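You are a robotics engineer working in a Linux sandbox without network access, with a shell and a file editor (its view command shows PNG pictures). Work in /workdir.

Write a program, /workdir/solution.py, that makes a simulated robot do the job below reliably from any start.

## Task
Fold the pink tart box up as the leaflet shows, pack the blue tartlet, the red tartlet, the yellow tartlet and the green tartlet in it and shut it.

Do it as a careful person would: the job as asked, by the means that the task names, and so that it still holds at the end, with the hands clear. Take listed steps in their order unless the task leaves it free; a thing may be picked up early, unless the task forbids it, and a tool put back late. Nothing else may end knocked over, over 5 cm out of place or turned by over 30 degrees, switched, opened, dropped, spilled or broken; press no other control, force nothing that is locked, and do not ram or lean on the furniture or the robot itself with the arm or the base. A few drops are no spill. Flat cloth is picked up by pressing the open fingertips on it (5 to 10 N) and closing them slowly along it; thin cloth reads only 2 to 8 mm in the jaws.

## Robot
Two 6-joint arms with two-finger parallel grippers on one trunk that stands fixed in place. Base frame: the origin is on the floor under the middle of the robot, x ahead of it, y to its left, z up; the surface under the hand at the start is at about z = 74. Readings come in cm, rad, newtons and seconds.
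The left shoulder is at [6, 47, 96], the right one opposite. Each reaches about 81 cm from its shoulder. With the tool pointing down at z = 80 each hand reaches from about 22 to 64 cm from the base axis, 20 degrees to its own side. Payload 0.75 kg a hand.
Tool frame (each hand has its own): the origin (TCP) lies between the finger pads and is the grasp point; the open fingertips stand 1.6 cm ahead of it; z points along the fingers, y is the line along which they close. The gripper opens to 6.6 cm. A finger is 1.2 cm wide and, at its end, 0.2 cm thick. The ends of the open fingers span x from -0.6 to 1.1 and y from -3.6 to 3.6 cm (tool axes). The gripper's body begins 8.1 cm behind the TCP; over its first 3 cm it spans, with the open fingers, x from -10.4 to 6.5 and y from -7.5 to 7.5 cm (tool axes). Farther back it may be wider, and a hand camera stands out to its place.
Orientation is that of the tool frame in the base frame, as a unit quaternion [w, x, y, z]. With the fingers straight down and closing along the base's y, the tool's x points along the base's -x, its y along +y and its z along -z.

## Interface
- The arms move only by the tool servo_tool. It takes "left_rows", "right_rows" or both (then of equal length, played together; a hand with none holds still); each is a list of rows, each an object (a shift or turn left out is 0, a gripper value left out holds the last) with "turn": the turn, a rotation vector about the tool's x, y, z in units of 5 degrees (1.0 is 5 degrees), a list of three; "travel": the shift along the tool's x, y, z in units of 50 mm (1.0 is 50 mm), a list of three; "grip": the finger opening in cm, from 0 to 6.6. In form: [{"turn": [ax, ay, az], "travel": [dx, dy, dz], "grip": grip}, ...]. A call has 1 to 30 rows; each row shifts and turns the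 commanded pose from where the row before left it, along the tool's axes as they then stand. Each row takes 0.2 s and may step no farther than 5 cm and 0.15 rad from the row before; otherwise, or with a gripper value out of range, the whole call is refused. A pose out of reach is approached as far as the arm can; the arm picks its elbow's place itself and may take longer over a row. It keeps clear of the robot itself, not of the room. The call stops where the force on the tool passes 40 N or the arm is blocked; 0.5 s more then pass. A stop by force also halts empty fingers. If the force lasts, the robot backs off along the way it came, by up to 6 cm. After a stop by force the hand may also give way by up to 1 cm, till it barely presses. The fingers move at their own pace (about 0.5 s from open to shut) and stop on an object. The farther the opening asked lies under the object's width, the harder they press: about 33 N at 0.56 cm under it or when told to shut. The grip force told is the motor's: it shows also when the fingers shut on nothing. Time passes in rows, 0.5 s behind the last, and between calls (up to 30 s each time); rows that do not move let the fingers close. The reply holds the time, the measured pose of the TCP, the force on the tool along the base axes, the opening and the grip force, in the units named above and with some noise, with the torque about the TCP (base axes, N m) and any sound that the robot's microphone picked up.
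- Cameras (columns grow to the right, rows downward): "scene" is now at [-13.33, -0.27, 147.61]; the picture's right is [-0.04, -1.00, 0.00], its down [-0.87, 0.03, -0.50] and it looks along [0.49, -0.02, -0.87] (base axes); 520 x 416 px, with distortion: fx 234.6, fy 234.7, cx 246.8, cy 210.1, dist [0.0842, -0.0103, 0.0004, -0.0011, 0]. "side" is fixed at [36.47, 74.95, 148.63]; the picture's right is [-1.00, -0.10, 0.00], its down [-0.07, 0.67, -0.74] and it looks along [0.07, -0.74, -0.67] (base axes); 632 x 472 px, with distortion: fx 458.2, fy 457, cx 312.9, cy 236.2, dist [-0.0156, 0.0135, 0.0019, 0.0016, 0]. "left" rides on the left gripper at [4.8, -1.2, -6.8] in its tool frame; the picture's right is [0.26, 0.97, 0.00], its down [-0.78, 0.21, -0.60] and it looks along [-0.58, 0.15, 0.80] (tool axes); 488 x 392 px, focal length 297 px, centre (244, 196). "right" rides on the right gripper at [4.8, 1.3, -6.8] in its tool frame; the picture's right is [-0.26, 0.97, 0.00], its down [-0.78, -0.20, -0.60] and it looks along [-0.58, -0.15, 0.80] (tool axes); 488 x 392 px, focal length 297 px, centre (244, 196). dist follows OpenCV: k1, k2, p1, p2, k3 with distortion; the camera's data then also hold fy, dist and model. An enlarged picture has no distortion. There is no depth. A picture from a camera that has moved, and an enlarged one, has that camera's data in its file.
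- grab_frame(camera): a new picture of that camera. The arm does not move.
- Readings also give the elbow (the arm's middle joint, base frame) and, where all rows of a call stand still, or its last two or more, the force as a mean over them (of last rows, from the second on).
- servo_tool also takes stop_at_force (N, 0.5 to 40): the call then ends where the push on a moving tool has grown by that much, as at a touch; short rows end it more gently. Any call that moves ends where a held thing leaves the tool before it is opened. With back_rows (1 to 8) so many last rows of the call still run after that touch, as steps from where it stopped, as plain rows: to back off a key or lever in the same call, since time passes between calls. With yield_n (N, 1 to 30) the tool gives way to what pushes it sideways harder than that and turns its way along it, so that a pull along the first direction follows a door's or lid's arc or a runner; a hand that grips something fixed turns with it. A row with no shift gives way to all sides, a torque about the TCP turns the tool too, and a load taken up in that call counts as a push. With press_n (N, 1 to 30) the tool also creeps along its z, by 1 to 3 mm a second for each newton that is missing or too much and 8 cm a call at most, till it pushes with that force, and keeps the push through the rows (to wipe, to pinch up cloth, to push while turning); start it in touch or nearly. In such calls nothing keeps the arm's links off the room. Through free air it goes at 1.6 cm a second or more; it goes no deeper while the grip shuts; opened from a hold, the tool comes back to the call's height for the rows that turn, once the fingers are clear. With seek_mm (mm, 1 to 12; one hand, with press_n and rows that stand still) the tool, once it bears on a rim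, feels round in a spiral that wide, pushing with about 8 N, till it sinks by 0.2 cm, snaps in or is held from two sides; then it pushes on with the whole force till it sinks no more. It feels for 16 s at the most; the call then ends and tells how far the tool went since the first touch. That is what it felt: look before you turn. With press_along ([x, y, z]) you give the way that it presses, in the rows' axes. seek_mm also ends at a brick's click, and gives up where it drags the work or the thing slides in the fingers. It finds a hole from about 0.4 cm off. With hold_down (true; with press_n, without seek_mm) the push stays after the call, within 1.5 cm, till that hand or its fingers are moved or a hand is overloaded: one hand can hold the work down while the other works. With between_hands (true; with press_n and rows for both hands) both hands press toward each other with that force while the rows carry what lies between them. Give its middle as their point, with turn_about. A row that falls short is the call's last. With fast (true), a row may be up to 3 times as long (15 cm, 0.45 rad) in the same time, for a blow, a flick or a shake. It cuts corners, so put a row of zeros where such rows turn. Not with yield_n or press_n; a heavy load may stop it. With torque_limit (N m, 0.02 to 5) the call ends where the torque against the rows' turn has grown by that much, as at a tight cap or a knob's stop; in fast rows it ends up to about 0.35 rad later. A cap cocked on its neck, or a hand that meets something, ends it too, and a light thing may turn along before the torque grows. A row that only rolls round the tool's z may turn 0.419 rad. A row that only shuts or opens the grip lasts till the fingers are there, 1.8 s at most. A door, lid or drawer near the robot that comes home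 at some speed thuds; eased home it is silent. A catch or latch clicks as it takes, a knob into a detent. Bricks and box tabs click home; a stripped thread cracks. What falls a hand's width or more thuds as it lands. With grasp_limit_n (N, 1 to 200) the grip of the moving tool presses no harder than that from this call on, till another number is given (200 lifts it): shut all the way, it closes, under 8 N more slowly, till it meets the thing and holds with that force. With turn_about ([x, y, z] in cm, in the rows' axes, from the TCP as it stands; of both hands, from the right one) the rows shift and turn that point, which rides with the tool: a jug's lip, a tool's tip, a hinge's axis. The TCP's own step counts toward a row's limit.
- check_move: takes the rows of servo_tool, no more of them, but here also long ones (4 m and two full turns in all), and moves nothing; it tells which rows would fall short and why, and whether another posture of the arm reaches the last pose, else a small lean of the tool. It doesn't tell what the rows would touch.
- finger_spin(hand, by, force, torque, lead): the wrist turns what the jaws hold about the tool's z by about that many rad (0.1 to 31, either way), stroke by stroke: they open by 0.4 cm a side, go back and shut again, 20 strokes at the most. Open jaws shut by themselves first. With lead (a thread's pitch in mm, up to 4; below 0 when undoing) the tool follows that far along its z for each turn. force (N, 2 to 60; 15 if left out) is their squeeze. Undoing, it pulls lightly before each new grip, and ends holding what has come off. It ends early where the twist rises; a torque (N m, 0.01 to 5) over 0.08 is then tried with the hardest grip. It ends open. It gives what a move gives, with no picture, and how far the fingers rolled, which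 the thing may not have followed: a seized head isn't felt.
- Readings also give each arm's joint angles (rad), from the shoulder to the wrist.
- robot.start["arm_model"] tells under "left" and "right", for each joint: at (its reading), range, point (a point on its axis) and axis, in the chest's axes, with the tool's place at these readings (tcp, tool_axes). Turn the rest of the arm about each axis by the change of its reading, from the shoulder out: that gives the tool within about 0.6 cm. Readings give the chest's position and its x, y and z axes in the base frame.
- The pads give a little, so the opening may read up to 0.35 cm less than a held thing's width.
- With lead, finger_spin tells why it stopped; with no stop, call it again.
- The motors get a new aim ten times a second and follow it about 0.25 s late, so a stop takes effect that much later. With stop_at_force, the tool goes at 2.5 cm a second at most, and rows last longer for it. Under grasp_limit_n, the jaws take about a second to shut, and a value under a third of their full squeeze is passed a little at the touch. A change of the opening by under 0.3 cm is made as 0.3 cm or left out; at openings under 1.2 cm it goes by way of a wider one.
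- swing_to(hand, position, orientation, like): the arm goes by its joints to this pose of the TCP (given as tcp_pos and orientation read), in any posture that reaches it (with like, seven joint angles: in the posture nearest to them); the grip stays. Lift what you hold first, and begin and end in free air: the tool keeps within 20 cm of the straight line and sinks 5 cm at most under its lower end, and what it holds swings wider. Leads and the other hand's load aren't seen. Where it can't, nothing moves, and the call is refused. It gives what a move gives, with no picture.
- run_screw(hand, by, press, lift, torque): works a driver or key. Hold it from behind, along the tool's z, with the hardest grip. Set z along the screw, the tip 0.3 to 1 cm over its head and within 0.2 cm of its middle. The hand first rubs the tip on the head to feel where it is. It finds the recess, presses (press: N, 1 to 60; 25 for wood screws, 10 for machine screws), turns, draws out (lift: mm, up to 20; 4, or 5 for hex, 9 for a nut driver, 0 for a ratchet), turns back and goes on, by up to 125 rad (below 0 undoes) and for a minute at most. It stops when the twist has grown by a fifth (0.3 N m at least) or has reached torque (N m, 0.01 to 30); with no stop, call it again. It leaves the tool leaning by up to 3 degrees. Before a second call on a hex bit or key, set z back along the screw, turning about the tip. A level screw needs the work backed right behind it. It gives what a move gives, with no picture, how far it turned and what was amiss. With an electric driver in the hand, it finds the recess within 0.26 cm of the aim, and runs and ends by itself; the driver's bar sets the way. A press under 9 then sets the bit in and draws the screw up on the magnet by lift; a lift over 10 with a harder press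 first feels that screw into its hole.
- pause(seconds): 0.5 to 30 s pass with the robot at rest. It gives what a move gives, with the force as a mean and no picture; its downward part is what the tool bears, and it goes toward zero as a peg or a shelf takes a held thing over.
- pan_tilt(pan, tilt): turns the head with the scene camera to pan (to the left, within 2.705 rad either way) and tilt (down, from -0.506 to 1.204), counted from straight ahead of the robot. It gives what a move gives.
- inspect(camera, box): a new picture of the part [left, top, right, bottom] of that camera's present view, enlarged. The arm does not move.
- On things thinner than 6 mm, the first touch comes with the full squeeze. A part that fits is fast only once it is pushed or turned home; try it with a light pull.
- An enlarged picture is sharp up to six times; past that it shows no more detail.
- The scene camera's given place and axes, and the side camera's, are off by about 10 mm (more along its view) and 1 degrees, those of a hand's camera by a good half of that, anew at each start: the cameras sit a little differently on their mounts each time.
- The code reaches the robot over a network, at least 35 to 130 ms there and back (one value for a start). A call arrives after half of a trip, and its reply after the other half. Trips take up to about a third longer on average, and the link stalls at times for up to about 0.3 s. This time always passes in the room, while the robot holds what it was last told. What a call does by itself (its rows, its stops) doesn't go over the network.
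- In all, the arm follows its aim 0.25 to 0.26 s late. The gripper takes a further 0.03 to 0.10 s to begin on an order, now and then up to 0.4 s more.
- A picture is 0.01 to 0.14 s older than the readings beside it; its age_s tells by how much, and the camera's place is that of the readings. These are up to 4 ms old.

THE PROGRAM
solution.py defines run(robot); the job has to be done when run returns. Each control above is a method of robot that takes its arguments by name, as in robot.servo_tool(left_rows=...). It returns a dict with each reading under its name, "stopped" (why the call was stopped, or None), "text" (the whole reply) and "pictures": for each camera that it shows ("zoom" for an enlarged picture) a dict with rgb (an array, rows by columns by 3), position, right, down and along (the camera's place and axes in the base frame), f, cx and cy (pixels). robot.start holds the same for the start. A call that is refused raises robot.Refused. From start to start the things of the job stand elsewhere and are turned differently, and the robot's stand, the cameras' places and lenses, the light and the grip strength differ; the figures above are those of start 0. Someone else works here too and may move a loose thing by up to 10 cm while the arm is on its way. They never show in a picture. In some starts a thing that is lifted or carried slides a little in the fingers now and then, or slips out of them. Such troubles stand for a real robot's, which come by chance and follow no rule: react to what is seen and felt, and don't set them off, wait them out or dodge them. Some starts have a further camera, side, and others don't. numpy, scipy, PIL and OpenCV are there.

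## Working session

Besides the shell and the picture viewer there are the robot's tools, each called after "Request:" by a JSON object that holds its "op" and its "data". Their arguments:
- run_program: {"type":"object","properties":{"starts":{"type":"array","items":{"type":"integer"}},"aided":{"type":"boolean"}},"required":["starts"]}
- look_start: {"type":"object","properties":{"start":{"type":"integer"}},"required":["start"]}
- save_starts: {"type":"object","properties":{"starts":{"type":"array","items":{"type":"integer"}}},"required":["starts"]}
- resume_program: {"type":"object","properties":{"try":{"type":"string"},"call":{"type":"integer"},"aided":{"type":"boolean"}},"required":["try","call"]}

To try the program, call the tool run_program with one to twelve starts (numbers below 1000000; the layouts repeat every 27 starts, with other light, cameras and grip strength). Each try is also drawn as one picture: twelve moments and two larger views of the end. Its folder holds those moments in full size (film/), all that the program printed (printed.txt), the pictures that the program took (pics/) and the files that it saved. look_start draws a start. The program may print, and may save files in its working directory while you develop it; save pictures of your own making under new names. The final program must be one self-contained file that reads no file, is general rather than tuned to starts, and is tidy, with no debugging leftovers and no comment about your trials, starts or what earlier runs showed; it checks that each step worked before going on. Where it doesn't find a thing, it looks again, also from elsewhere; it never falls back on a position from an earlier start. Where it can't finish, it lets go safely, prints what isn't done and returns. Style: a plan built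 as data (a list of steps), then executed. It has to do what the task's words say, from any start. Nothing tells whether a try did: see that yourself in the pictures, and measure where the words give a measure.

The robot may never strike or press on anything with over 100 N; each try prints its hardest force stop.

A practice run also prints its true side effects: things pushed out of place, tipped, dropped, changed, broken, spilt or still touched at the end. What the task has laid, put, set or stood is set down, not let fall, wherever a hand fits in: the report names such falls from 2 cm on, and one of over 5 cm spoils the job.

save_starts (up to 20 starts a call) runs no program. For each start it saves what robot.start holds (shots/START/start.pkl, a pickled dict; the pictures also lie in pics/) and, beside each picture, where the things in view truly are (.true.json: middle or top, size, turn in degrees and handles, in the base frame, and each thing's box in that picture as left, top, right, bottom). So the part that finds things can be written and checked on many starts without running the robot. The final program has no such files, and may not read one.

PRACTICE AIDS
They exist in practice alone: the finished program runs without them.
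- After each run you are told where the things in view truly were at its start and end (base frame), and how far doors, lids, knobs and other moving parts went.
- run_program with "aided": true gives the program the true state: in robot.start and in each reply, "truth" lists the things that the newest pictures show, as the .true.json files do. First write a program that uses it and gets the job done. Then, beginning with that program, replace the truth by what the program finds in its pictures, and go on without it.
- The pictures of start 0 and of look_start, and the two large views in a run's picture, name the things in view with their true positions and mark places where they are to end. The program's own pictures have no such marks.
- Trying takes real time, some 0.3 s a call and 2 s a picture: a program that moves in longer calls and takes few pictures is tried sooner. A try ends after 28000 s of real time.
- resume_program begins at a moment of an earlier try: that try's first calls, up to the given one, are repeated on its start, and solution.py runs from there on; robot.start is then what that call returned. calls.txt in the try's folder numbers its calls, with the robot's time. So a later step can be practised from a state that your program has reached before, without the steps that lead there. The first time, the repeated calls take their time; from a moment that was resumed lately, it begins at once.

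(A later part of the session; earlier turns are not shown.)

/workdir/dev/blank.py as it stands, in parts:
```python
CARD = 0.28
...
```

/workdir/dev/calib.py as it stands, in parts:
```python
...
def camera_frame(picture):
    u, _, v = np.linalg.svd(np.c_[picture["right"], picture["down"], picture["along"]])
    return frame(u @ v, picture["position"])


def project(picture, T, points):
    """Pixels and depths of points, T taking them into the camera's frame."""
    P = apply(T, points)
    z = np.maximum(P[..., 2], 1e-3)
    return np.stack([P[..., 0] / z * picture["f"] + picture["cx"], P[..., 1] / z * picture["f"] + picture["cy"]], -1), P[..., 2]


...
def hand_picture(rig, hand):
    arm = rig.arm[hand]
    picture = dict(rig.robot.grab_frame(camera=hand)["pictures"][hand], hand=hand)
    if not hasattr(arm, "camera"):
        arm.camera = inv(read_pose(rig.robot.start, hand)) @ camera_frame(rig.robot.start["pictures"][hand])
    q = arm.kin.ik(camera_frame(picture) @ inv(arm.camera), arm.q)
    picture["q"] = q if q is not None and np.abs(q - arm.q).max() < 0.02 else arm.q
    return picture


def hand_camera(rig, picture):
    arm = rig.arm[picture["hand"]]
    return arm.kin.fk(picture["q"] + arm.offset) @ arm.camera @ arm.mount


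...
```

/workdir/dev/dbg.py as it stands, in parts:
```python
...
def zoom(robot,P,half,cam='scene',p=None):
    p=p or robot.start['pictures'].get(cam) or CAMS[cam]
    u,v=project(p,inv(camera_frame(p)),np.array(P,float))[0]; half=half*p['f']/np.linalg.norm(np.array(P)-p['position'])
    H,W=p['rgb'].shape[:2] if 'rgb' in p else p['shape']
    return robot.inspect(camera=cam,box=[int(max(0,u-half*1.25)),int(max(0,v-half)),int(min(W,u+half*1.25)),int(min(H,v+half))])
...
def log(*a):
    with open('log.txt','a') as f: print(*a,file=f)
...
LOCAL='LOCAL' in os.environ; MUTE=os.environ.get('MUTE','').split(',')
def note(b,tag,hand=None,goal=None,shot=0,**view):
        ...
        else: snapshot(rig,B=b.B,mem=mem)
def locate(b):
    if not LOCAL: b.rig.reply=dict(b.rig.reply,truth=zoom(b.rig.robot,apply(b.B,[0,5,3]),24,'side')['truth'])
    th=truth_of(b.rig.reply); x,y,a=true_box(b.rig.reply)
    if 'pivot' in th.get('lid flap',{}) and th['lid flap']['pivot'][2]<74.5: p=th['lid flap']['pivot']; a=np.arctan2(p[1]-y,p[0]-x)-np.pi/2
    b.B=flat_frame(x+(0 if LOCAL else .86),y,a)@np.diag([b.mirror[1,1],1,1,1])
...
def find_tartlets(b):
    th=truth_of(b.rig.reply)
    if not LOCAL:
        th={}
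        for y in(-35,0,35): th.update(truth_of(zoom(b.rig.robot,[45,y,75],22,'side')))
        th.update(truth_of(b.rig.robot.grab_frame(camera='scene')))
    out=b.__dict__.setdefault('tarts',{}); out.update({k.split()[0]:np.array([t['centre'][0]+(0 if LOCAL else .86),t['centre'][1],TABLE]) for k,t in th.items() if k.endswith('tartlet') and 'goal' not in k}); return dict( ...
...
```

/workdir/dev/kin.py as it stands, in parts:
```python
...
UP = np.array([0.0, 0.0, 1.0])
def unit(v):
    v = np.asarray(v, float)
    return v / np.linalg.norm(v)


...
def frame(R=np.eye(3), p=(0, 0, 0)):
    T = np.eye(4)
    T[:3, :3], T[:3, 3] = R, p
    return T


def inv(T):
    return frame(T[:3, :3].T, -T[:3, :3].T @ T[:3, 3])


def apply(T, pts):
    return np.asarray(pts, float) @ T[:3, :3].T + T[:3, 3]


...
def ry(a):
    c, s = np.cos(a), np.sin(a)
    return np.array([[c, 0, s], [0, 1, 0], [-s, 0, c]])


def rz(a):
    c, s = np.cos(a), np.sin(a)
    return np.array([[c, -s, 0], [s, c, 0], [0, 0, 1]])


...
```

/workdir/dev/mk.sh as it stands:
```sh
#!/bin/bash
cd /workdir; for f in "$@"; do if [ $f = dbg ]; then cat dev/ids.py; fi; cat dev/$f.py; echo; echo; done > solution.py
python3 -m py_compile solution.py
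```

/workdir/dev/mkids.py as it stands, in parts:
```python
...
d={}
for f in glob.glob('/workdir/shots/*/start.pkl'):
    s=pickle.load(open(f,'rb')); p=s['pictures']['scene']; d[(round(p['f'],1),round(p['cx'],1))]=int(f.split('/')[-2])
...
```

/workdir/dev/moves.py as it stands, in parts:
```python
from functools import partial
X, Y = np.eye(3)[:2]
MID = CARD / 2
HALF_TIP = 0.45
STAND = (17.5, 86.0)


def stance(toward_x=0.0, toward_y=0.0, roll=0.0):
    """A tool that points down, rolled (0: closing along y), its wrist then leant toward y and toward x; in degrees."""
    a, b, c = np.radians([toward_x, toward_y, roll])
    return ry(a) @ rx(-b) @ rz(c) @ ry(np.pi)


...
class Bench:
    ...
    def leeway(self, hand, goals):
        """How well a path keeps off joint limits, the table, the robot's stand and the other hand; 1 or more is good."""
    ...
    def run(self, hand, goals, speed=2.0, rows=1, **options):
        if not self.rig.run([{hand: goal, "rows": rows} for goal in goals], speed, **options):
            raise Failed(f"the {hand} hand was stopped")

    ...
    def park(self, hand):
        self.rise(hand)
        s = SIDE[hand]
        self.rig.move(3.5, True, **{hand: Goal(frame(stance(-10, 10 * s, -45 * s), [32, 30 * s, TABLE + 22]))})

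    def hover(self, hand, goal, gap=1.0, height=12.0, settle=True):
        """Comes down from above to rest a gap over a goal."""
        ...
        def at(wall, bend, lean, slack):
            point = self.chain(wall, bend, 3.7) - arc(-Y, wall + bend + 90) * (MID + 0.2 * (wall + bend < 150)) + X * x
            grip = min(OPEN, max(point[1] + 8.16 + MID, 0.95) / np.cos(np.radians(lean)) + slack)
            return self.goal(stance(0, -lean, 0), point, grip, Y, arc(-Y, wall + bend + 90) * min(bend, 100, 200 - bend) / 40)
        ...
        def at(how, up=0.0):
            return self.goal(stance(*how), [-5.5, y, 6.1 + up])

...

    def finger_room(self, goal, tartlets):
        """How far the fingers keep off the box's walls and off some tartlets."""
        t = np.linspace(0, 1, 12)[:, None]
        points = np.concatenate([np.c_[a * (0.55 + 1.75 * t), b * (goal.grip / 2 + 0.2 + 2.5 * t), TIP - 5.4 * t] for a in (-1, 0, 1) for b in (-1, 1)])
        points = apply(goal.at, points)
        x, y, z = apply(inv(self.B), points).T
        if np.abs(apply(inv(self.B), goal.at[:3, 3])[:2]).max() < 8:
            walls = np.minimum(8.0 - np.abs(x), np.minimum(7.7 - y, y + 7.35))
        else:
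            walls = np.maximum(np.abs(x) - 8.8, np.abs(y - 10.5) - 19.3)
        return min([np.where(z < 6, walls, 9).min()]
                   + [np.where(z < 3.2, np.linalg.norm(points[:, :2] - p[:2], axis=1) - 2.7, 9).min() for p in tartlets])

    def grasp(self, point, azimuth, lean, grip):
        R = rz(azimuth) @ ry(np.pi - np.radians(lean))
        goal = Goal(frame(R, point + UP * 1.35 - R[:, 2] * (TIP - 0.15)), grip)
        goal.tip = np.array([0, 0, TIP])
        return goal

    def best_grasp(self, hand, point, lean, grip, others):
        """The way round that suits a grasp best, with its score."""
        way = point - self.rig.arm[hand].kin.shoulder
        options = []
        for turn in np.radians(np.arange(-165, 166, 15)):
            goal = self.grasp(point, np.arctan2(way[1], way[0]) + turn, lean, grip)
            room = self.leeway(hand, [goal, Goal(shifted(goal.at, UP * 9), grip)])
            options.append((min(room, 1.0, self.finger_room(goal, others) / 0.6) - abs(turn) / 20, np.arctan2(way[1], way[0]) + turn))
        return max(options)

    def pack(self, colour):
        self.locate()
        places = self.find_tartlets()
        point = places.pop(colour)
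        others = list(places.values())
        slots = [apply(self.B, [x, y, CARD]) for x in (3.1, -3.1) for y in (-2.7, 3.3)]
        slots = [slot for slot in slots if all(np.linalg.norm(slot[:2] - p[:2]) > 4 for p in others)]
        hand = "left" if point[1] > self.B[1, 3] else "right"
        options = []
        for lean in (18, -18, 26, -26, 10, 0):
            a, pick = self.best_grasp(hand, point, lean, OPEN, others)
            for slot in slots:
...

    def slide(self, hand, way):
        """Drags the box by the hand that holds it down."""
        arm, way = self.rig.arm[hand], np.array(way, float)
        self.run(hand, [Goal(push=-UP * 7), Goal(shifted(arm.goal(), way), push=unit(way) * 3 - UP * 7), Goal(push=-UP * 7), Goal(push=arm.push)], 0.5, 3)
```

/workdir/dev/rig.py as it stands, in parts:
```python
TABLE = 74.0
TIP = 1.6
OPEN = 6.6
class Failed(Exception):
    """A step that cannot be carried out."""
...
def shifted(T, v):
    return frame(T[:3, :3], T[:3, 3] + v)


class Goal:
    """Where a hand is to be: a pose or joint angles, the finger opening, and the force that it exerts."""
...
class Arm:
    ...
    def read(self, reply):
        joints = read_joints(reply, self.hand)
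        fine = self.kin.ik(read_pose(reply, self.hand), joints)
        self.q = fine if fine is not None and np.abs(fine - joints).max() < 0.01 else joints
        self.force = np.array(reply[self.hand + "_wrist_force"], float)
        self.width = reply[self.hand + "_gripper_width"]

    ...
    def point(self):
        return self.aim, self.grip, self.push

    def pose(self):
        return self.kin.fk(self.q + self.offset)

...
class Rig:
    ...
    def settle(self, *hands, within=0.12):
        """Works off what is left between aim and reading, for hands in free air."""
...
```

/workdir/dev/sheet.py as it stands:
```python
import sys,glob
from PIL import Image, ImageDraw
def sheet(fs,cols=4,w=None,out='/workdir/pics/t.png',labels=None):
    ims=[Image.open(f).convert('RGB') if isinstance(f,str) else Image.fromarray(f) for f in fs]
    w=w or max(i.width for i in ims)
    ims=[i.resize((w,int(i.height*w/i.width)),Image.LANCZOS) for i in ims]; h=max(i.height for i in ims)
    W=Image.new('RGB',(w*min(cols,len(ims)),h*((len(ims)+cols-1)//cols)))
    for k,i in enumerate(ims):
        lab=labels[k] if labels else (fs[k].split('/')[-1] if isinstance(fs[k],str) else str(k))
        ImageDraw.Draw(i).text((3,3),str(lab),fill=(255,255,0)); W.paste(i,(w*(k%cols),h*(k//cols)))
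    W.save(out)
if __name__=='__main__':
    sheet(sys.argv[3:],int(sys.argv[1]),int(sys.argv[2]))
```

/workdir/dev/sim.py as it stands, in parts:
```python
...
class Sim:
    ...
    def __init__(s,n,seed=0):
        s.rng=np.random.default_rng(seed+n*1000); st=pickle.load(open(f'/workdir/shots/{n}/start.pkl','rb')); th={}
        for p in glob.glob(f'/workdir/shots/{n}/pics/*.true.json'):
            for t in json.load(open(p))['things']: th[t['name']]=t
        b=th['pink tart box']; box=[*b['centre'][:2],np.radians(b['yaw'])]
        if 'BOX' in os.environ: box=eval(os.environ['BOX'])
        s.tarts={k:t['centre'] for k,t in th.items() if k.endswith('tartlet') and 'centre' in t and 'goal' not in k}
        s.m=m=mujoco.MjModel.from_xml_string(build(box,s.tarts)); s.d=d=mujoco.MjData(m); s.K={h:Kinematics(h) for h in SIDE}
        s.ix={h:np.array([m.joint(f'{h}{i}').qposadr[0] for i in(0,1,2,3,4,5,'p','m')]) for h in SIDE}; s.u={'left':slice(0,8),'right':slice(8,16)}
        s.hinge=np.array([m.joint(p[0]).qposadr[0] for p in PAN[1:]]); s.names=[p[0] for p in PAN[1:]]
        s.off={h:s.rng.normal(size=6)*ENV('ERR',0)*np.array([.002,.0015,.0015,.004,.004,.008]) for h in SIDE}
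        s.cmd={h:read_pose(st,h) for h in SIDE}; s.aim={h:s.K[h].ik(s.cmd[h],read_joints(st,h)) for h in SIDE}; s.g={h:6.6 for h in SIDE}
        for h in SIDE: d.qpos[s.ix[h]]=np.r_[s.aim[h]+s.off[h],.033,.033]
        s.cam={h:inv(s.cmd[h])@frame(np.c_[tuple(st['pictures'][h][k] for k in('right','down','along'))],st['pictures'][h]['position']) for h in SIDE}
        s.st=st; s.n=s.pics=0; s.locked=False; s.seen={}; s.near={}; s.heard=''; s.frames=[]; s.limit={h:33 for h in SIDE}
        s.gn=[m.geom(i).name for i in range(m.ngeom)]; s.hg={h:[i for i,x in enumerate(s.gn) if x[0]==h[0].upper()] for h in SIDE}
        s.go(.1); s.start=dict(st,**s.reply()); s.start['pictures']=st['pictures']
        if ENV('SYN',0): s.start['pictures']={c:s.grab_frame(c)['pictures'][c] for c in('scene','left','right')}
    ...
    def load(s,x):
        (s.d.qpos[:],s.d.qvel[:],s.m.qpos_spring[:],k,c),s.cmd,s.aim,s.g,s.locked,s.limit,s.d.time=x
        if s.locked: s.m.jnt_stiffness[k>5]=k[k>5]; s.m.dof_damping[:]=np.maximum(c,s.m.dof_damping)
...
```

```bash
cd /workdir/runs/043_start25/pics; python3 /workdir/dev/sheet.py 3 460 405_zoom.png 435_zoom.png 463_zoom.png 469_zoom.png 491_zoom.png 470_left.png
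```

```text
(no output)
```

View /workdir/pics/t.png

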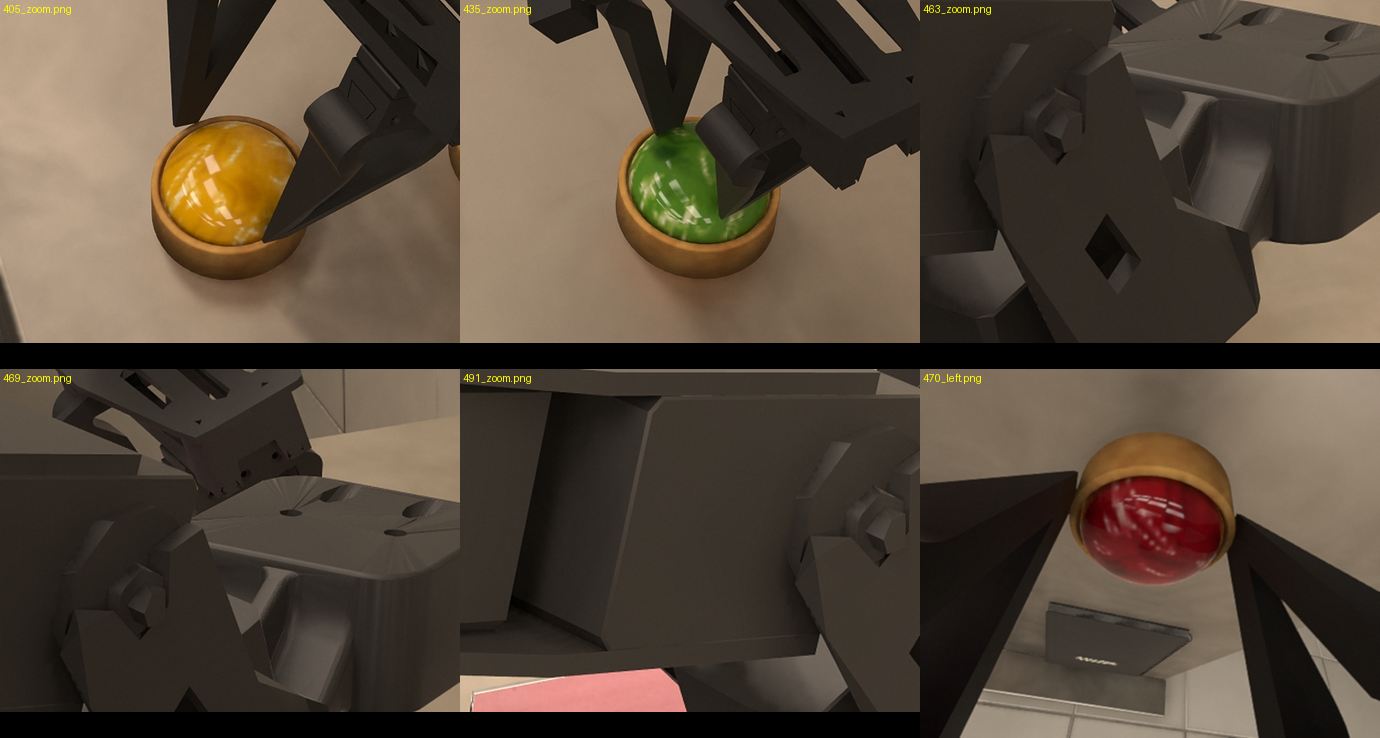

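```bash
cd /workdir
ls shots | tr '\n' ' '; ls shots/3/pics; python3 - <<'E'
import json,glob,cv2,numpy as np
# crops of tartlets from hand/scene/side pictures of all saved starts
rows=[]
for c in('blue','red','yellow','green'):
    ims=[]
    for n in sorted(glob.glob('shots/*'),key=lambda s:int(s.split('/')[1])):
        for cam in('left','right'):
            for p in glob.glob(f'{n}/pics/*_{cam}.true.json'):
                for t in json.load(open(p))['things']:
                    if t['name']==c+' tartlet' and 'box' in t:
                        im=cv2.imread(p.replace('.true.json','.png')); l,u,r,d=map(int,t['box']); x,y=(l+r)//2,(u+d)//2; h=max(r-l,d-u)*3//4
                        im=cv2.copyMakeBorder(im,200,200,200,200,0); ims.append(cv2.resize(im[y+200-h:y+200+h,x+200-h:x+200+h],(110,110)))
    print(c,len(ims)); ims=ims[:24]; ims+=[ims[0]*0]*(24-len(ims)); rows+=[np.hstack(ims[:12]),np.hstack(ims[12:])]
cv2.imwrite('pics/t.png',np.vstack(rows))
E
```

```text
0 1 10 106 11 12 13 133 14 15 16 160 17 18 187 19 2 20 21 214 22 23 24 241 25 26 3 4 5 52 6 7 79 8 9 000_left.json
000_left.png
000_left.true.json
000_right.json
000_right.png
000_right.true.json
000_scene.json
000_scene.png
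000_scene.true.json
000_side.json
000_side.png
000_side.true.json
blue 31
red 29
yellow 30
green 35
```

View /workdir/pics/t.png

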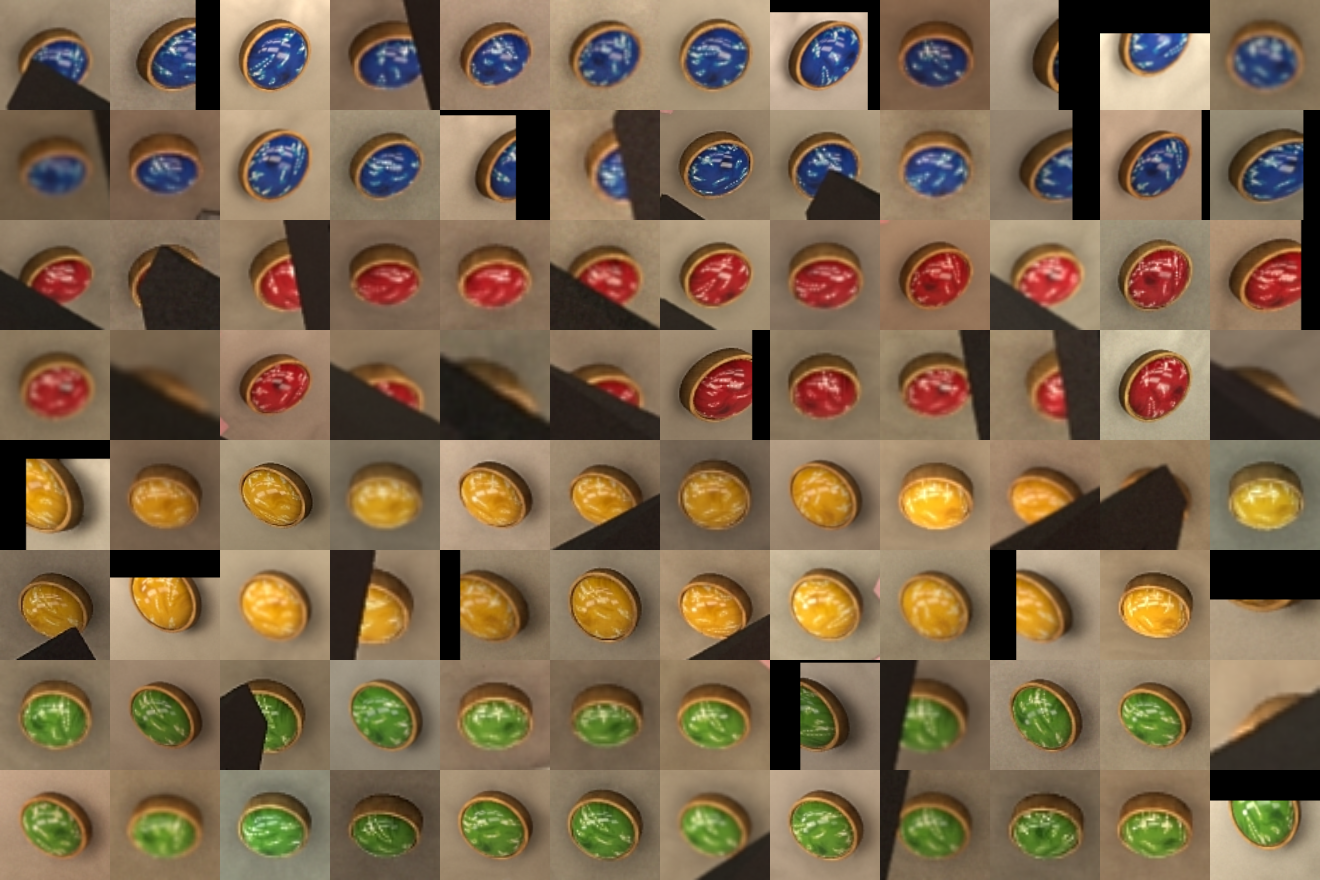

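```bash
cd /workdir; cat > dev/look.py <<'E'
"""helpers for offline picture work"""
import json,glob,pickle,sys,os,numpy as np,cv2
np.set_printoptions(precision=2,suppress=True,linewidth=200)
def load(*names):
    g={}
    for n in names: exec(open(f'/workdir/dev/{n}.py').read(),g)
    return g
def pic(path):
    p=json.load(open(path.replace('.png','.json'))); p['rgb']=cv2.imread(path)[...,::-1].copy(); return p
def start(n):
    st=pickle.load(open(f'/workdir/shots/{n}/start.pkl','rb')); th={}
    for p in glob.glob(f'/workdir/shots/{n}/pics/*.true.json'):
        for t in json.load(open(p))['things']: th[t['name']]=t
    return st,th
STARTS=sorted(int(s.split('/')[-1]) for s in glob.glob('/workdir/shots/*'))
def sheet(ims,cols,out='/workdir/pics/t.png'):
    ims=list(ims); ims+=[ims[0]*0]*(-len(ims)%cols); cv2.imwrite(out,np.vstack([np.hstack(ims[i:i+cols]) for i in range(0,len(ims),cols)])[...,::-1])
E
cat runs/043_start25/pics/470_left.json; echo; cat runs/043_start25/pics/393_scene.json; echo;  cat runs/043_start25/pics/405_zoom.json; echo; python3 - <<'E'
import sys; sys.path.insert(0,'/workdir/dev')
from look import *
st,th=start(3); print({k:(v if k!='rgb' else v.shape) for k,v in st['pictures']['scene'].items()}); print(th['blue tartlet']); print([k for k in th])
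out={}
for n in STARTS:
    for cam in('left','right'):
        for t in json.load(open(f'shots/{n}/pics/000_{cam}.true.json'))['things']:
            if t['name'].endswith('tartlet') and 'box' in t and 'goal' not in t['name']:
                im=cv2.GaussianBlur(cv2.imread(f'shots/{n}/pics/000_{cam}.png')[...,::-1].astype('f4'),(0,0),1); l,u,r,d=map(int,t['box'])
                if l<15 or u<15 or r>470 or d>375: continue
                c=im[u-12:d+12,l-12:r+12]
                if (c.max(-1)<50).mean()>.03: continue
                L=np.log(c+8); ch=np.stack([L[...,0]-L[...,1],L[...,2]-L[...,1],L[...,1]],-1); tab=np.median(np.r_[ch[0],ch[-1],ch[:,0],ch[:,-1]],0)
                H,W=c.shape[:2]; out.setdefault('table',[]).append(tab); out.setdefault(t['name'],[]).append(np.median(ch[H//2-5:H//2+8,W//2-7:W//2+7].reshape(-1,3),0)-tab)
                if 'blue' in t['name']: m=(ch[...,1]-tab[1]<-.2); out.setdefault('pastry',[]).append(np.median(ch[m],0)-tab) if m.any() else 0
for k,v in out.items(): print(k,len(v),np.percentile(v,[0,50,100],axis=0).T.tolist().__repr__()[:0],*np.percentile(v,[0,50,100],axis=0).T)
E
```

```text
{"position": [43.1, 28.79, 85.57], "right": [-0.4393, 0.8967, -0.0542], "down": [0.5425, 0.3128, 0.7796], "along": [0.716, 0.3131, -0.6239], "f": 296.7, "cx": 244.0, "cy": 196.0, "age_s": 0.04}
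{"position": [-11.56, 0.32, 149.75], "right": [0.0353, -0.9994, 0.0], "down": [-0.7138, -0.0252, -0.6999], "along": [0.6995, 0.0247, -0.7142], "f": 262.0, "cx": 246.8, "cy": 210.1, "fy": 262.1, "dist": [0.0842, -0.0103, 0.0004, -0.0011, 0], "model": "radial", "age_s": 0.039}
{"position": [16.82, -80.51, 139.79], "right": [0.9466, -0.3225, 0.0], "down": [-0.1936, -0.5681, -0.7999], "along": [0.258, 0.7572, -0.6001], "f": 3018.4, "cx": 234.6, "cy": -802.8, "age_s": 0.091}
{'position': array([-12.42,  -0.6 , 148.59]), 'right': array([-0.07, -1.  ,  0.  ]), 'down': array([-0.8 ,  0.06, -0.6 ]), 'along': array([ 0.6 , -0.04, -0.8 ]), 'f': 243.5, 'cx': 246.8, 'cy': 210.1, 'fy': 243.6, 'dist': array([ 0.08, -0.01,  0.  , -0.  ,  0.  ]), 'model': 'radial', 'age_s': 0.032, 'rgb': (416, 520, 3)}
{'name': 'blue tartlet', 'centre': [52.4, 38.6, 75.4], 'size': [5.4, 5.4, 2.9], 'yaw': -179.0, 'tilt': 0, 'foot_top_z': [74.0, 76.9], 'box': [337, 234, 373, 268]}
['pink tart box', 'blue tartlet', 'pink tart box inside', 'red tartlet', 'yellow tartlet', 'green tartlet', 'pink tart box left lid wing', 'pink tart box left front ear', 'pink tart box left back ear', 'pink tart box wall top', 'pink tart box inner wall', 'pink tart box front wall', 'pink tart box lid', 'pink tart box back wall', 'pink tart box left side', 'pink tart box lid flap']
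table 64  [0.01 0.13 0.25] [-0.28 -0.21 -0.14] [4.56 4.91 5.22]
green tartlet 25  [-0.45 -0.4  -0.35] [-0.78 -0.65 -0.52] [-0.18  0.01  0.24]
yellow tartlet 13  [0.06 0.2  0.25] [-1.45 -0.96 -0.7 ] [-0.08  0.14  0.32]
blue tartlet 15  [-0.41 -0.34 -0.1 ] [0.35 0.58 0.71] [-0.84 -0.43 -0.26]
pastry 15  [0.18 0.21 0.23] [-0.4  -0.37 -0.31] [-0.64 -0.46 -0.36]
red tartlet 11  [0.43 0.82 1.09] [-0.1   0.16  0.18] [-1.08 -0.64 -0.3 ]
```

```bash
cd /workdir/runs/043_start25/pics; python3 /workdir/dev/sheet.py 3 460 412_right.png 442_right.png 498_left.png 415_zoom.png 445_zoom.png 393_scene.png
```

```text
(no output)
```

View /workdir/pics/t.png

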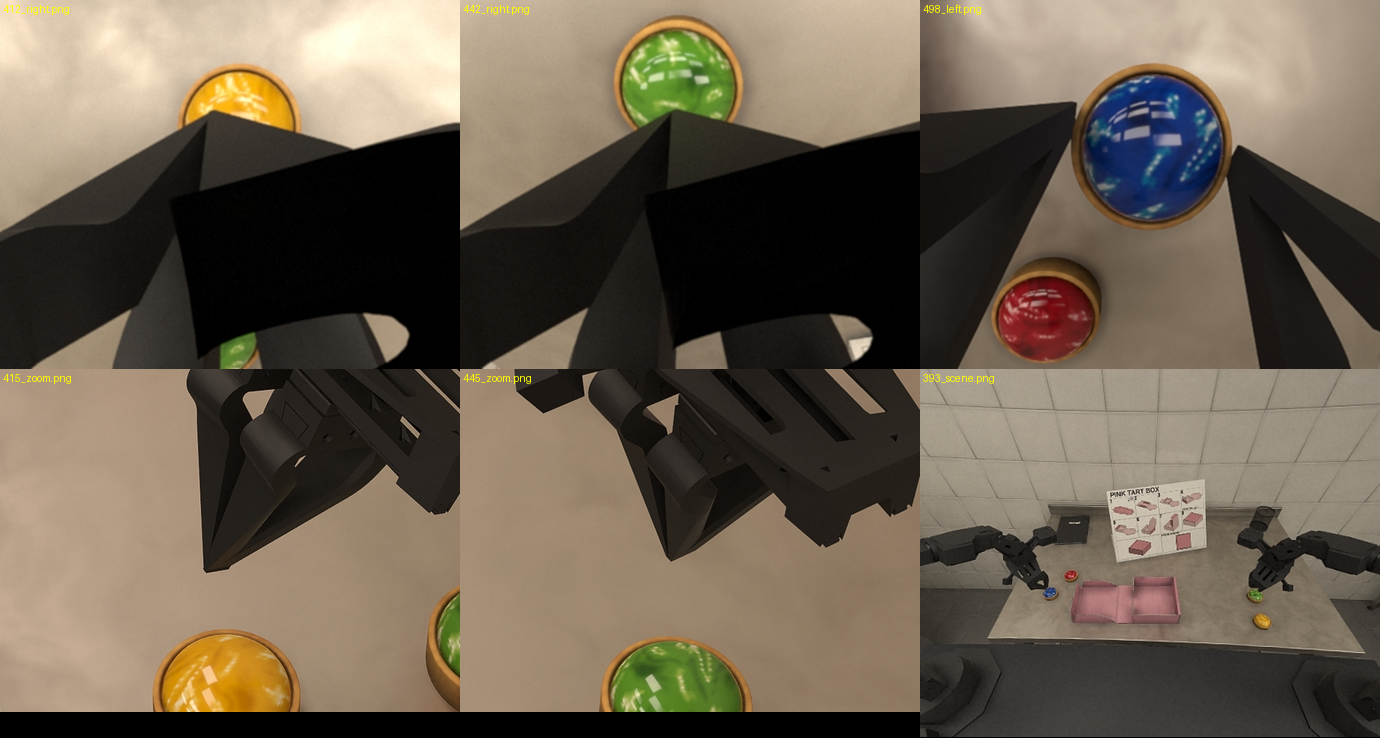

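```bash
cd /workdir; cat > /tmp/opt.py <<'E'
import numpy as np
from scipy.optimize import minimize
t=np.linspace(0,1,12)[:,None]; g=5.8
P=np.concatenate([np.c_[a*(.55+w*t),b*(g/2+y0+y1*t),.5+5.4*t] for a in(-1,0,1) for b in(-1,1) for w,y0,y1 in((1.75,0,.52),(.6,.2,2.5))])
def cl(v):
    C=v[:8].reshape(4,2); out=[]
    for i,c in enumerate(C):
        a=v[8+i]; R=np.array([[np.cos(a),-np.sin(a)],[np.sin(a),np.cos(a)]]); Q=P[:,:2]@R.T+c
        out+=[6.95-2.7-abs(c[0]),c[1]-2.7+6.8,7.7-2.7-c[1],8-abs(Q[:,0]).max(),7.7-Q[:,1].max(),Q[:,1].min()+7.35]
        for d in C[:i]: out+=[np.linalg.norm(c-d)-5.4,(np.linalg.norm(Q-d,axis=1)-np.interp(P[:,2],[0,1.8,2.9,3],[2.7,2.7,1,-9])).min()]
    return np.array(out)
rng=np.random.default_rng(0); res=[]
for k in range(60):
    th=rng.uniform(0,6.3)+np.pi/2*rng.permutation(4); v=np.r_[np.c_[4.2*np.cos(th),4.2*np.sin(th)+.4].ravel(),th+rng.normal(size=4)*.3,0]
    r=minimize(lambda v:-v[-1],v,constraints=dict(type='ineq',fun=lambda v:cl(v[:-1])-v[-1]),method='SLSQP'); res.append((cl(r.x[:-1]).min(),r.x))
for s,v in sorted(res,key=lambda r:-r[0])[:10]: print('%.2f'%s,v[:8].round(1),(np.degrees(v[8:12])%180).round())
E
python3 /tmp/opt.py
```

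```text
0.48 [-1.7  4.5  1.5 -3.6 -3.8 -1.   3.8  1.8] [ 88. 104.  18.  29.]
0.48 [-1.5 -3.6  1.7  4.5 -3.8  1.8  3.8 -1. ] [107.  96. 151. 162.]
0.48 [ 1.5 -3.6 -1.7  4.5 -3.8 -1.   3.8  1.8] [102.  97.  25.  29.]
0.48 [ 3.8 -1.  -1.5 -3.6  1.7  4.5 -3.8  1.8] [175.  73.  84. 151.]
0.48 [ 1.5 -3.6 -1.7  4.5  3.8  1.8 -3.8 -1. ] [81. 83. 29. 22.]
0.48 [ 1.5 -3.6 -1.7  4.5  3.8  1.8 -3.8 -1. ] [94. 97. 29. 18.]
0.48 [-3.8 -1.  -1.7  4.5  3.8  1.8  1.5 -3.6] [ 26.  97.  29. 106.]
0.48 [-1.7  4.5  1.5 -3.6 -3.8 -1.   3.8  1.8] [ 97. 107.  18.  29.]
0.48 [-3.8 -1.  -1.7  4.5  1.5 -3.6  3.8  1.8] [ 23.  97. 105.  29.]
0.48 [ 1.7  4.5  3.8 -1.  -3.8  1.8 -1.5 -3.6] [ 84. 153. 151.  72.]
```

```bash
cd /workdir; cat > dev/tart.py <<'E'
GLAZE = {"blue": (-0.34, 0.58), "red": (0.9, 0.16), "yellow": (0.2, -0.98), "green": (-0.4, -0.65)}
AROUND = np.c_[np.cos(np.arange(36) * np.pi / 18), np.sin(np.arange(36) * np.pi / 18)]
TARTLET = np.concatenate([np.c_[AROUND * r, np.full(36, z)] for r, z in ((2.45, 0.1), (2.65, 0.8), (2.7, 1.7), (1.9, 2.35), (1.0, 2.8))])


def tints(picture):
    """The logarithms of red and of blue over green, counted from those of the table; zero on the dark robot."""
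    if "tint" not in picture:
        f = cv2.GaussianBlur(picture["rgb"].astype("f4"), (0, 0), 1.0) + 8
        tint = np.log(f[..., ::2] / f[..., 1:2])
        plain = (np.abs(tint - (0.13, -0.21)) < 0.16).all(-1) & (f[..., 1] > 80)
        table = np.median(tint[plain], 0) if plain.mean() > 0.02 else (0.13, -0.21)
        picture["tint"] = ((tint - table) * (f.max(-1, keepdims=True) > 55)).astype("f4")
    return picture["tint"]


def glazed(picture, colour):
    tint, glaze = tints(picture), np.array(GLAZE[colour])
    along, across = tint @ unit(glaze), tint @ unit([glaze[1], -glaze[0]])
    return (along > (0.72 if colour in ("red", "yellow") else 0.5) * np.linalg.norm(glaze)) & (np.abs(across) < 0.33 * along)


def top_view(picture, image, corner, size, z, step):
    """An image resampled on a level plane; rows run along x and columns along y."""
    x, y = np.mgrid[:size[0]:step, :size[1]:step]
    uv, depth = project(picture, inv(picture["frame"]), np.stack([x + corner[0], y + corner[1], x * 0 + z], -1))
    uv[depth < 1] = -9
    return cv2.remap(image.astype("f4"), np.clip(uv, -9, 9999).astype("f4"), None, cv2.INTER_LINEAR)


def spot(picture, colour):
    """How much the best patch of a picture looks like a tartlet of a colour, and where that stands."""
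    corner, step = np.array([15.0, -75.0]), 0.25
    glaze = top_view(picture, glazed(picture, colour), corner, (65, 150), TABLE + 2.3, step)
    r = np.hypot(*np.mgrid[-20:21, -20:21]) * step
    disc, ring = r < 2.2, (r > 3.2) & (r < 5)
    score = cv2.filter2D(glaze, -1, disc / disc.sum() - 2 * ring / ring.sum())
    return score.max(), np.r_[corner + np.array(np.unravel_index(score.argmax(), score.shape)) * step, TABLE]


def fit_tartlet(picture, colour, point, height_doubt=0.5):
    """The middle of a tartlet's foot from its outline in a near picture, and the share of the outline that agrees."""
    view = inv(picture["frame"])
    mask = cv2.morphologyEx((glazed(picture, colour) | (tints(picture)[..., 1] < -0.17)).astype("u1"), cv2.MORPH_OPEN, np.ones((3, 3)))
    v, u = np.nonzero(mask)
    x, share = np.array(point, float), 0.0
    for slack in (0.9, 0.5, 0.3):
        uv, depth = project(picture, view, TARTLET + x)
        scale = picture["f"] / depth.mean()
        reach = np.c_[u, v] @ AROUND.T
        reach = reach[(reach < (uv @ AROUND.T).max(0) + slack * scale).all(1)]
        if len(reach) < 200:
            return x, 0.0

        def errors(p):
            return ((project(picture, view, TARTLET + p)[0] @ AROUND.T).max(0) - reach.max(0)) / scale / 0.15
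        x = least_squares(lambda p: np.r_[errors(p), 2 * (p[2] - point[2]) / height_doubt], x, loss="cauchy").x
        share = (np.abs(errors(x)) < 1).mean()
    return x, share
E
cat > /tmp/t1.py <<'E'
import sys; sys.path.insert(0,'/workdir/dev')
from look import *
globals().update(load('kin','blank','rig','calib','tart'))
def undist(p):
    K=np.array([[p['f'],0,p['cx']],[0,p['fy'],p['cy']],[0,0,1]]); return dict(p,rgb=cv2.undistort(p['rgb'],K,np.array(p['dist'])),frame=camera_frame(p))
for n in STARTS:
    st,th=start(n); p=undist(st['pictures']['scene']); out=[]
    for c in GLAZE:
        s,x=spot(p,c); t=th.get(c+' tartlet'); out.append('%s %.2f %s'%(c[0],s,'%.1f'%np.linalg.norm(x[:2]-t['centre'][:2]) if t else '-'))
    print(n,' | '.join(out))
R='/workdir/runs/043_start25/pics/'; ims=[]
for f,c,z in(('412_right','yellow',0),('442_right','green',0),('470_left','red',4),('498_left','blue',4),('411_zoom','yellow',0),('441_zoom','green',0)):
    p=pic(R+f+'.png'); p['frame']=camera_frame(p); p['frame'][2,3]-=z; s,x=spot(p,c); y,sh=fit_tartlet(p,c,x,2 if 'zoom' not in f else .3); print(f,s,x,y,sh)
    im=p['rgb'].copy(); uv=project(p,inv(p['frame']),TARTLET+y)[0]; cv2.polylines(im,[cv2.convexHull((uv*8).astype('i4'))],1,(0,255,255),1,cv2.LINE_AA,3); ims.append(cv2.resize(im,(488,392)))
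sheet(ims,3)
E
python3 /tmp/t1.py
```

```text
0 b 0.77 0.8 | r 0.67 1.1 | y 0.61 2.4 | g 0.89 2.2
1 b 0.82 2.8 | r 0.60 2.8 | y 0.62 3.1 | g 0.88 2.5
2 b 0.72 1.2 | r 0.61 1.5 | y 0.48 0.5 | g 0.88 0.8
3 b 0.72 2.4 | r 0.00 120.9 | y 0.00 68.3 | g 0.91 1.9
4 b 0.85 0.4 | r 0.00 113.9 | y 0.53 1.0 | g 0.40 0.2
5 b 0.79 1.7 | r 0.68 2.2 | y 0.66 2.9 | g 0.00 70.2
6 b 0.74 1.0 | r 0.64 1.1 | y 0.64 0.5 | g 0.12 2.1
7 b 0.80 0.9 | r 0.00 100.4 | y 0.55 2.3 | g 0.87 1.9
8 b 0.77 1.1 | r 0.77 1.3 | y 0.85 1.3 | g 0.91 1.2
9 b 0.85 1.6 | r 0.68 1.5 | y 0.88 2.0 | g 0.94 1.3
10 b 0.85 2.9 | r 0.71 3.9 | y 0.89 1.5 | g 0.91 0.9
11 b 0.81 3.2 | r 0.72 3.5 | y 0.00 72.6 | g 0.93 1.5
12 b 0.73 1.9 | r 0.77 2.1 | y 0.87 1.1 | g 0.91 1.0
13 b 0.70 3.9 | r 0.54 3.9 | y 0.48 3.9 | g 0.53 3.4
14 b 0.62 2.0 | r 0.58 1.3 | y 0.49 2.4 | g 0.85 1.4
15 b 0.71 2.2 | r 0.61 2.1 | y 0.86 0.4 | g 0.00 66.4
16 b 0.89 2.4 | r 0.70 3.1 | y 0.86 2.2 | g 0.93 2.7
17 b 0.84 1.4 | r 0.80 1.3 | y 0.74 2.0 | g 0.91 2.5
18 b 0.77 1.2 | r 0.64 1.7 | y 0.79 1.2 | g 0.92 1.0
19 b 0.67 1.0 | r 0.59 1.1 | y 0.00 51.8 | g 0.75 1.4
20 b 0.79 2.0 | r 0.74 1.7 | y 0.69 2.0 | g 0.85 2.2
21 b 0.74 1.9 | r 0.39 2.3 | y 0.83 1.3 | g 0.85 1.2
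22 b 0.77 1.7 | r 0.59 1.6 | y 0.69 0.6 | g 0.47 0.6
23 b 0.69 1.4 | r 0.64 1.7 | y 0.63 1.3 | g 0.91 1.0
24 b 0.76 1.7 | r 0.70 1.4 | y 0.68 0.9 | g 0.87 0.9
25 b 0.88 1.3 | r 0.76 1.2 | y 0.95 1.3 | g 0.94 0.9
26 b 0.73 4.6 | r 0.51 4.8 | y 0.61 1.7 | g 0.91 1.8
52 b 0.88 2.4 | r 0.79 2.6 | y 0.96 1.1 | g 0.95 1.9
79 b 0.82 1.0 | r 0.72 0.9 | y 0.83 0.9 | g 0.91 0.4
106 b 0.67 0.2 | r 0.51 0.2 | y 0.61 0.8 | g 0.83 0.5
133 b 0.72 1.1 | r 0.61 1.3 | y 0.72 1.3 | g 0.84 0.7
160 b 0.79 0.9 | r 0.67 1.1 | y 0.70 0.1 | g 0.89 0.8
187 b 0.85 2.1 | r 0.65 2.0 | y 0.75 2.6 | g 0.88 2.3
214 b 0.81 1.3 | r 0.72 1.6 | y 0.98 1.0 | g 0.92 1.6
241 b 0.78 0.9 | r 0.67 0.6 | y 0.80 1.1 | g 0.89 0.6
412_right 0.39025223 [ 30.   -39.75  74.  ] [ 30.55 -39.81  74.61] 0.6111111111111112
442_right 0.7442906 [ 40.75 -41.25  74.  ] [ 40.88 -41.2   74.55] 0.8611111111111112
470_left 0.6077785 [48.25 31.   74.  ] [49.17 31.45 73.52] 1.0
498_left 0.7324786 [40.5  36.25 74.  ] [40.64 36.15 74.76] 1.0
411_zoom 0.8495608 [ 32.25 -40.75  74.  ] [ 32.51 -40.64  74.08] 0.8055555555555556
441_zoom 0.9156145 [ 43.   -41.75  74.  ] [ 43.03 -41.68  74.06] 0.8888888888888888
```

View /workdir/pics/t.png

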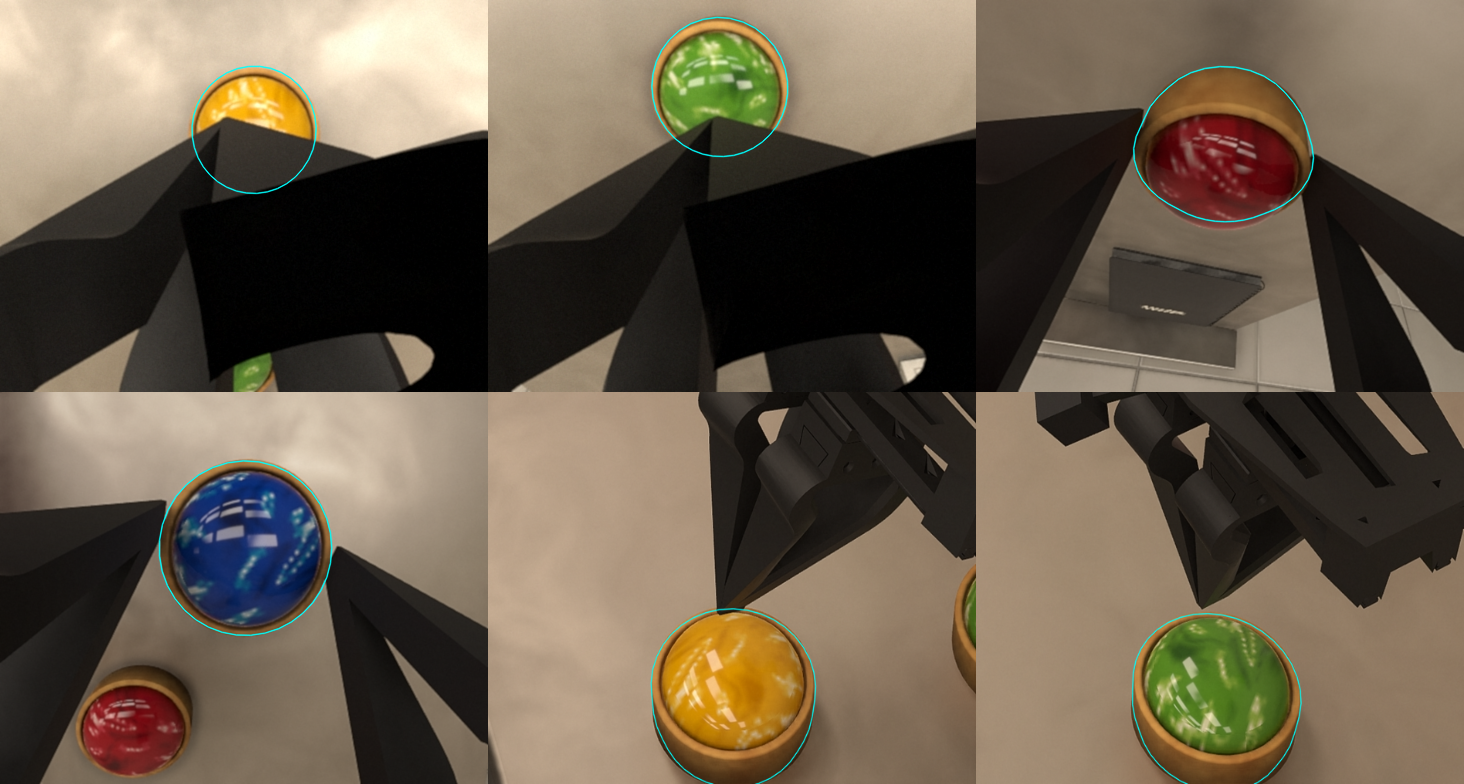

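```bash
cd /workdir; python3 - <<'E'
s=open('dev/tart.py').read()
s=s.replace("- reach.max(0)) / scale","- reach.max(0) + 1) / scale").replace("height_doubt=0.5","height_doubt=0.4")
open('dev/tart.py','w').write(s)
s=open('dev/calib.py').read()
s=s.replace("""else arm.q
    return picture""","""else arm.q
    picture["frame"] = hand_camera(rig, picture)
    return picture""")
open('dev/calib.py','w').write(s)
s=open('dev/moves.py').read()
a=s.index('    def finger_room('); b=s.index('    def slide(')
s=s[:a]+'''    def finger_room(self, goal, tartlets):
        """How far the fingers keep off the open box's walls and off some tartlets."""
        points = apply(goal.at, FINGERS + np.sign(FINGERS * Y) * goal.grip / 2)
        local = apply(inv(self.B), points)
        body = np.interp(points[:, 2] - TABLE, [2.0, 3.2, 3.3], [2.7, 1.0, -9])
        return min([WALLS.query(local[local[:, 2] < 6.1, :2])[0].min() - 0.2]
                   + [(np.linalg.norm(points[:, :2] - p[:2], axis=1) - body).min() for p in tartlets])

    def grasp(self, hand, foot, turn, lean, grip):
        """The fingertips on either side of a tartlet's wall; turn counts from the way that the arm reaches out."""
        way = foot - self.rig.arm[hand].kin.shoulder
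        R = rz(np.arctan2(way[1], way[0]) + np.radians(turn)) @ ry(np.pi - np.radians(lean))
        goal = Goal(frame(R, foot + UP * (0.6 + abs(lean) / 120) - R[:, 2] * (TIP - 0.15)), grip)
        goal.tip = np.array([0, 0, TIP])
        return goal

    def best_grasp(self, hand, foot, lean, grip, others):
        """The score and turn of the grasp that has the most room."""
        options = []
        for turn in range(-160, 161, 10):
            goal = self.grasp(hand, foot, turn, lean, grip)
            room = self.leeway(hand, [goal, Goal(shifted(goal.at, UP * 8), grip)])
            options.append((min(room, 1.0, self.finger_room(goal, others) / 0.7) - abs(turn) / 1500, turn))
        return max(options)

    def plan_carry(self, foot, others):
        """The hand, lean, turns and slot with which a tartlet is best packed."""
        slots = [apply(self.B, [x, y, CARD]) for x, y in SLOTS]
        options = []
        for hand, own in ((self.back, slots[:2]), (self.front, slots[2:])):
            for lean in (0, 10, -10, 20, -20, 30, -30, 40):
                a, pick = self.best_grasp(hand, foot, lean, OPEN, others)
                for i, slot in enumerate(slots if a > 0 else []):
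                    if all(np.linalg.norm(slot[:2] - p[:2]) > 4.5 for p in others):
                        b, place = self.best_grasp(hand, slot, lean, 5.8, others)
                        options.append((min(a, b) + 0.25 * any(slot is s for s in own) - abs(lean) / 500, hand, lean, pick, place, i))
        note(self, "plan %s" % (max(options, default=None),))
        if not options:
            raise Failed("a tartlet is out of reach")
        _, hand, lean, pick, place, i = max(options)
        return hand, lean, pick, place, slots[i]

    def pack(self, colour):
        self.locate()
        others = self.find_tartlets()
        foot = others.pop(colour)
        hand, lean, pick, place, slot = self.plan_carry(foot, list(others.values()))
        arm = self.rig.arm[hand]
        take = self.grasp(hand, foot, pick, lean, OPEN)
        look = shifted(take.at, -(take.at @ arm.camera)[:3, 2] * 6)
        self.hover(hand, Goal(shifted(look, UP * max(take.at[2, 3] + 4.5 - look[2, 3], 0)), OPEN), 0.0, 11, settle=False)
        picture = hand_picture(self.rig, hand)
        score, rough = spot(picture, colour)
        foot, share = fit_tartlet(picture, colour, rough)
        note(self, "seen %s %.2f %.2f" % (foot, score, share))
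        take = self.grasp(hand, foot, pick, lean, OPEN)
        self.run(hand, [Goal(shifted(take.at, UP * 3))])
        self.rig.settle(hand)
        self.run(hand, [take], 0.8)
        self.rig.settle(hand)
        self.run(hand, [Goal(grip=0.0)], rows=8, grasp_limit_n=5)
        note(self, "taken", hand, take, shot=2, at=apply(inv(self.B), foot), half=6)
        self.run(hand, [Goal(shifted(take.at, UP * 7))], 1.0)
        way = [self.grasp(hand, foot + (slot - foot) * t + UP * 7, pick + (place - pick) * t, lean, 0.0) for t in np.linspace(0, 1, 6)[1:]]
        self.run(hand, way, 2.0, joints=True)
        self.rig.settle(hand)
        picture = hand_picture(self.rig, hand)
        expected = apply(arm.pose() @ inv(take.at), foot)
        held, share = fit_tartlet(picture, colour, expected, 1.0)
        note(self, "held %s %.2f" % (held - expected, share))
        put = self.grasp(hand, slot + UP * 0.25 - (held - expected) * (share > 0.6), place, lean, 0.0)
        self.run(hand, [Goal(shifted(put.at, UP * 3.0))], 1.2)
        self.rig.settle(hand)
        self.run(hand, [put], 0.5)
        note(self, "put", hand, put, shot=2)
        self.run(hand, [Goal(grip=5.85)] * 3)
        self.run(hand, [Goal(shifted(put.at, UP * 8))], 1.5)
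        self.park(hand)

'''+s[b:]
s=s.replace('''STAND = (17.5, 86.0)
''','''STAND = (17.5, 86.0)
SLOTS = [(1.7, 4.5), (-3.8, 1.8), (3.8, -1.0), (-1.5, -3.6)]
FINGERS = np.array([(a * (0.55 + wide * t), b * (0.01 + y + thick * t), TIP - 5.4 * t) for t in np.linspace(0, 1.2, 16)
                    for a in (-1, 0, 1) for b in (-1, 1) for wide, y, thick in ((1.75, 0, 0.52), (1.2, 0.1, 1.5), (0.6, 0.2, 2.5))])
WALLS = cKDTree(np.concatenate([np.linspace(a, b, 60) * (s, 1) for s in (-1, 1) for a, b in (
    ((8.16, -8.16), (8.16, 7.82)), ((0, -7.5), (8.16, -7.5)), ((0, -8.16), (8.16, -8.16)), ((2.3, 7.82), (8.16, 7.82)),
    ((7.5, 14.5), (7.5, 28.5)), ((0, 29.16), (7.2, 29.16)))]))
''').replace("from functools import partial\n","from functools import partial\nfrom scipy.spatial import cKDTree\n")
open('dev/moves.py','w').write(s)
s=open('dev/dbg.py').read()
s=s.replace("""def locate(b):
""","""def locate(b):
    if not LOCAL: zoom(b.rig.robot,apply(b.B,[0,7,3]),24,'scene')
""")
open('dev/dbg.py','w').write(s)
E
sed -i "s#^def run(robot).*#def run(robot): stages(robot,PLAN,'042_start25/state_329.pkl','pack','shut')#" dev/e9.py; dev/mk.sh kin blank rig calib tart moves dbg e9; grep -n "hover(self" -A8 dev/moves.py | head -3
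```

```text
99:    def hover(self, hand, goal, gap=1.0, height=12.0, settle=True):
100-        """Comes down from above to rest a gap over a goal."""
101-        T = goal.at
```

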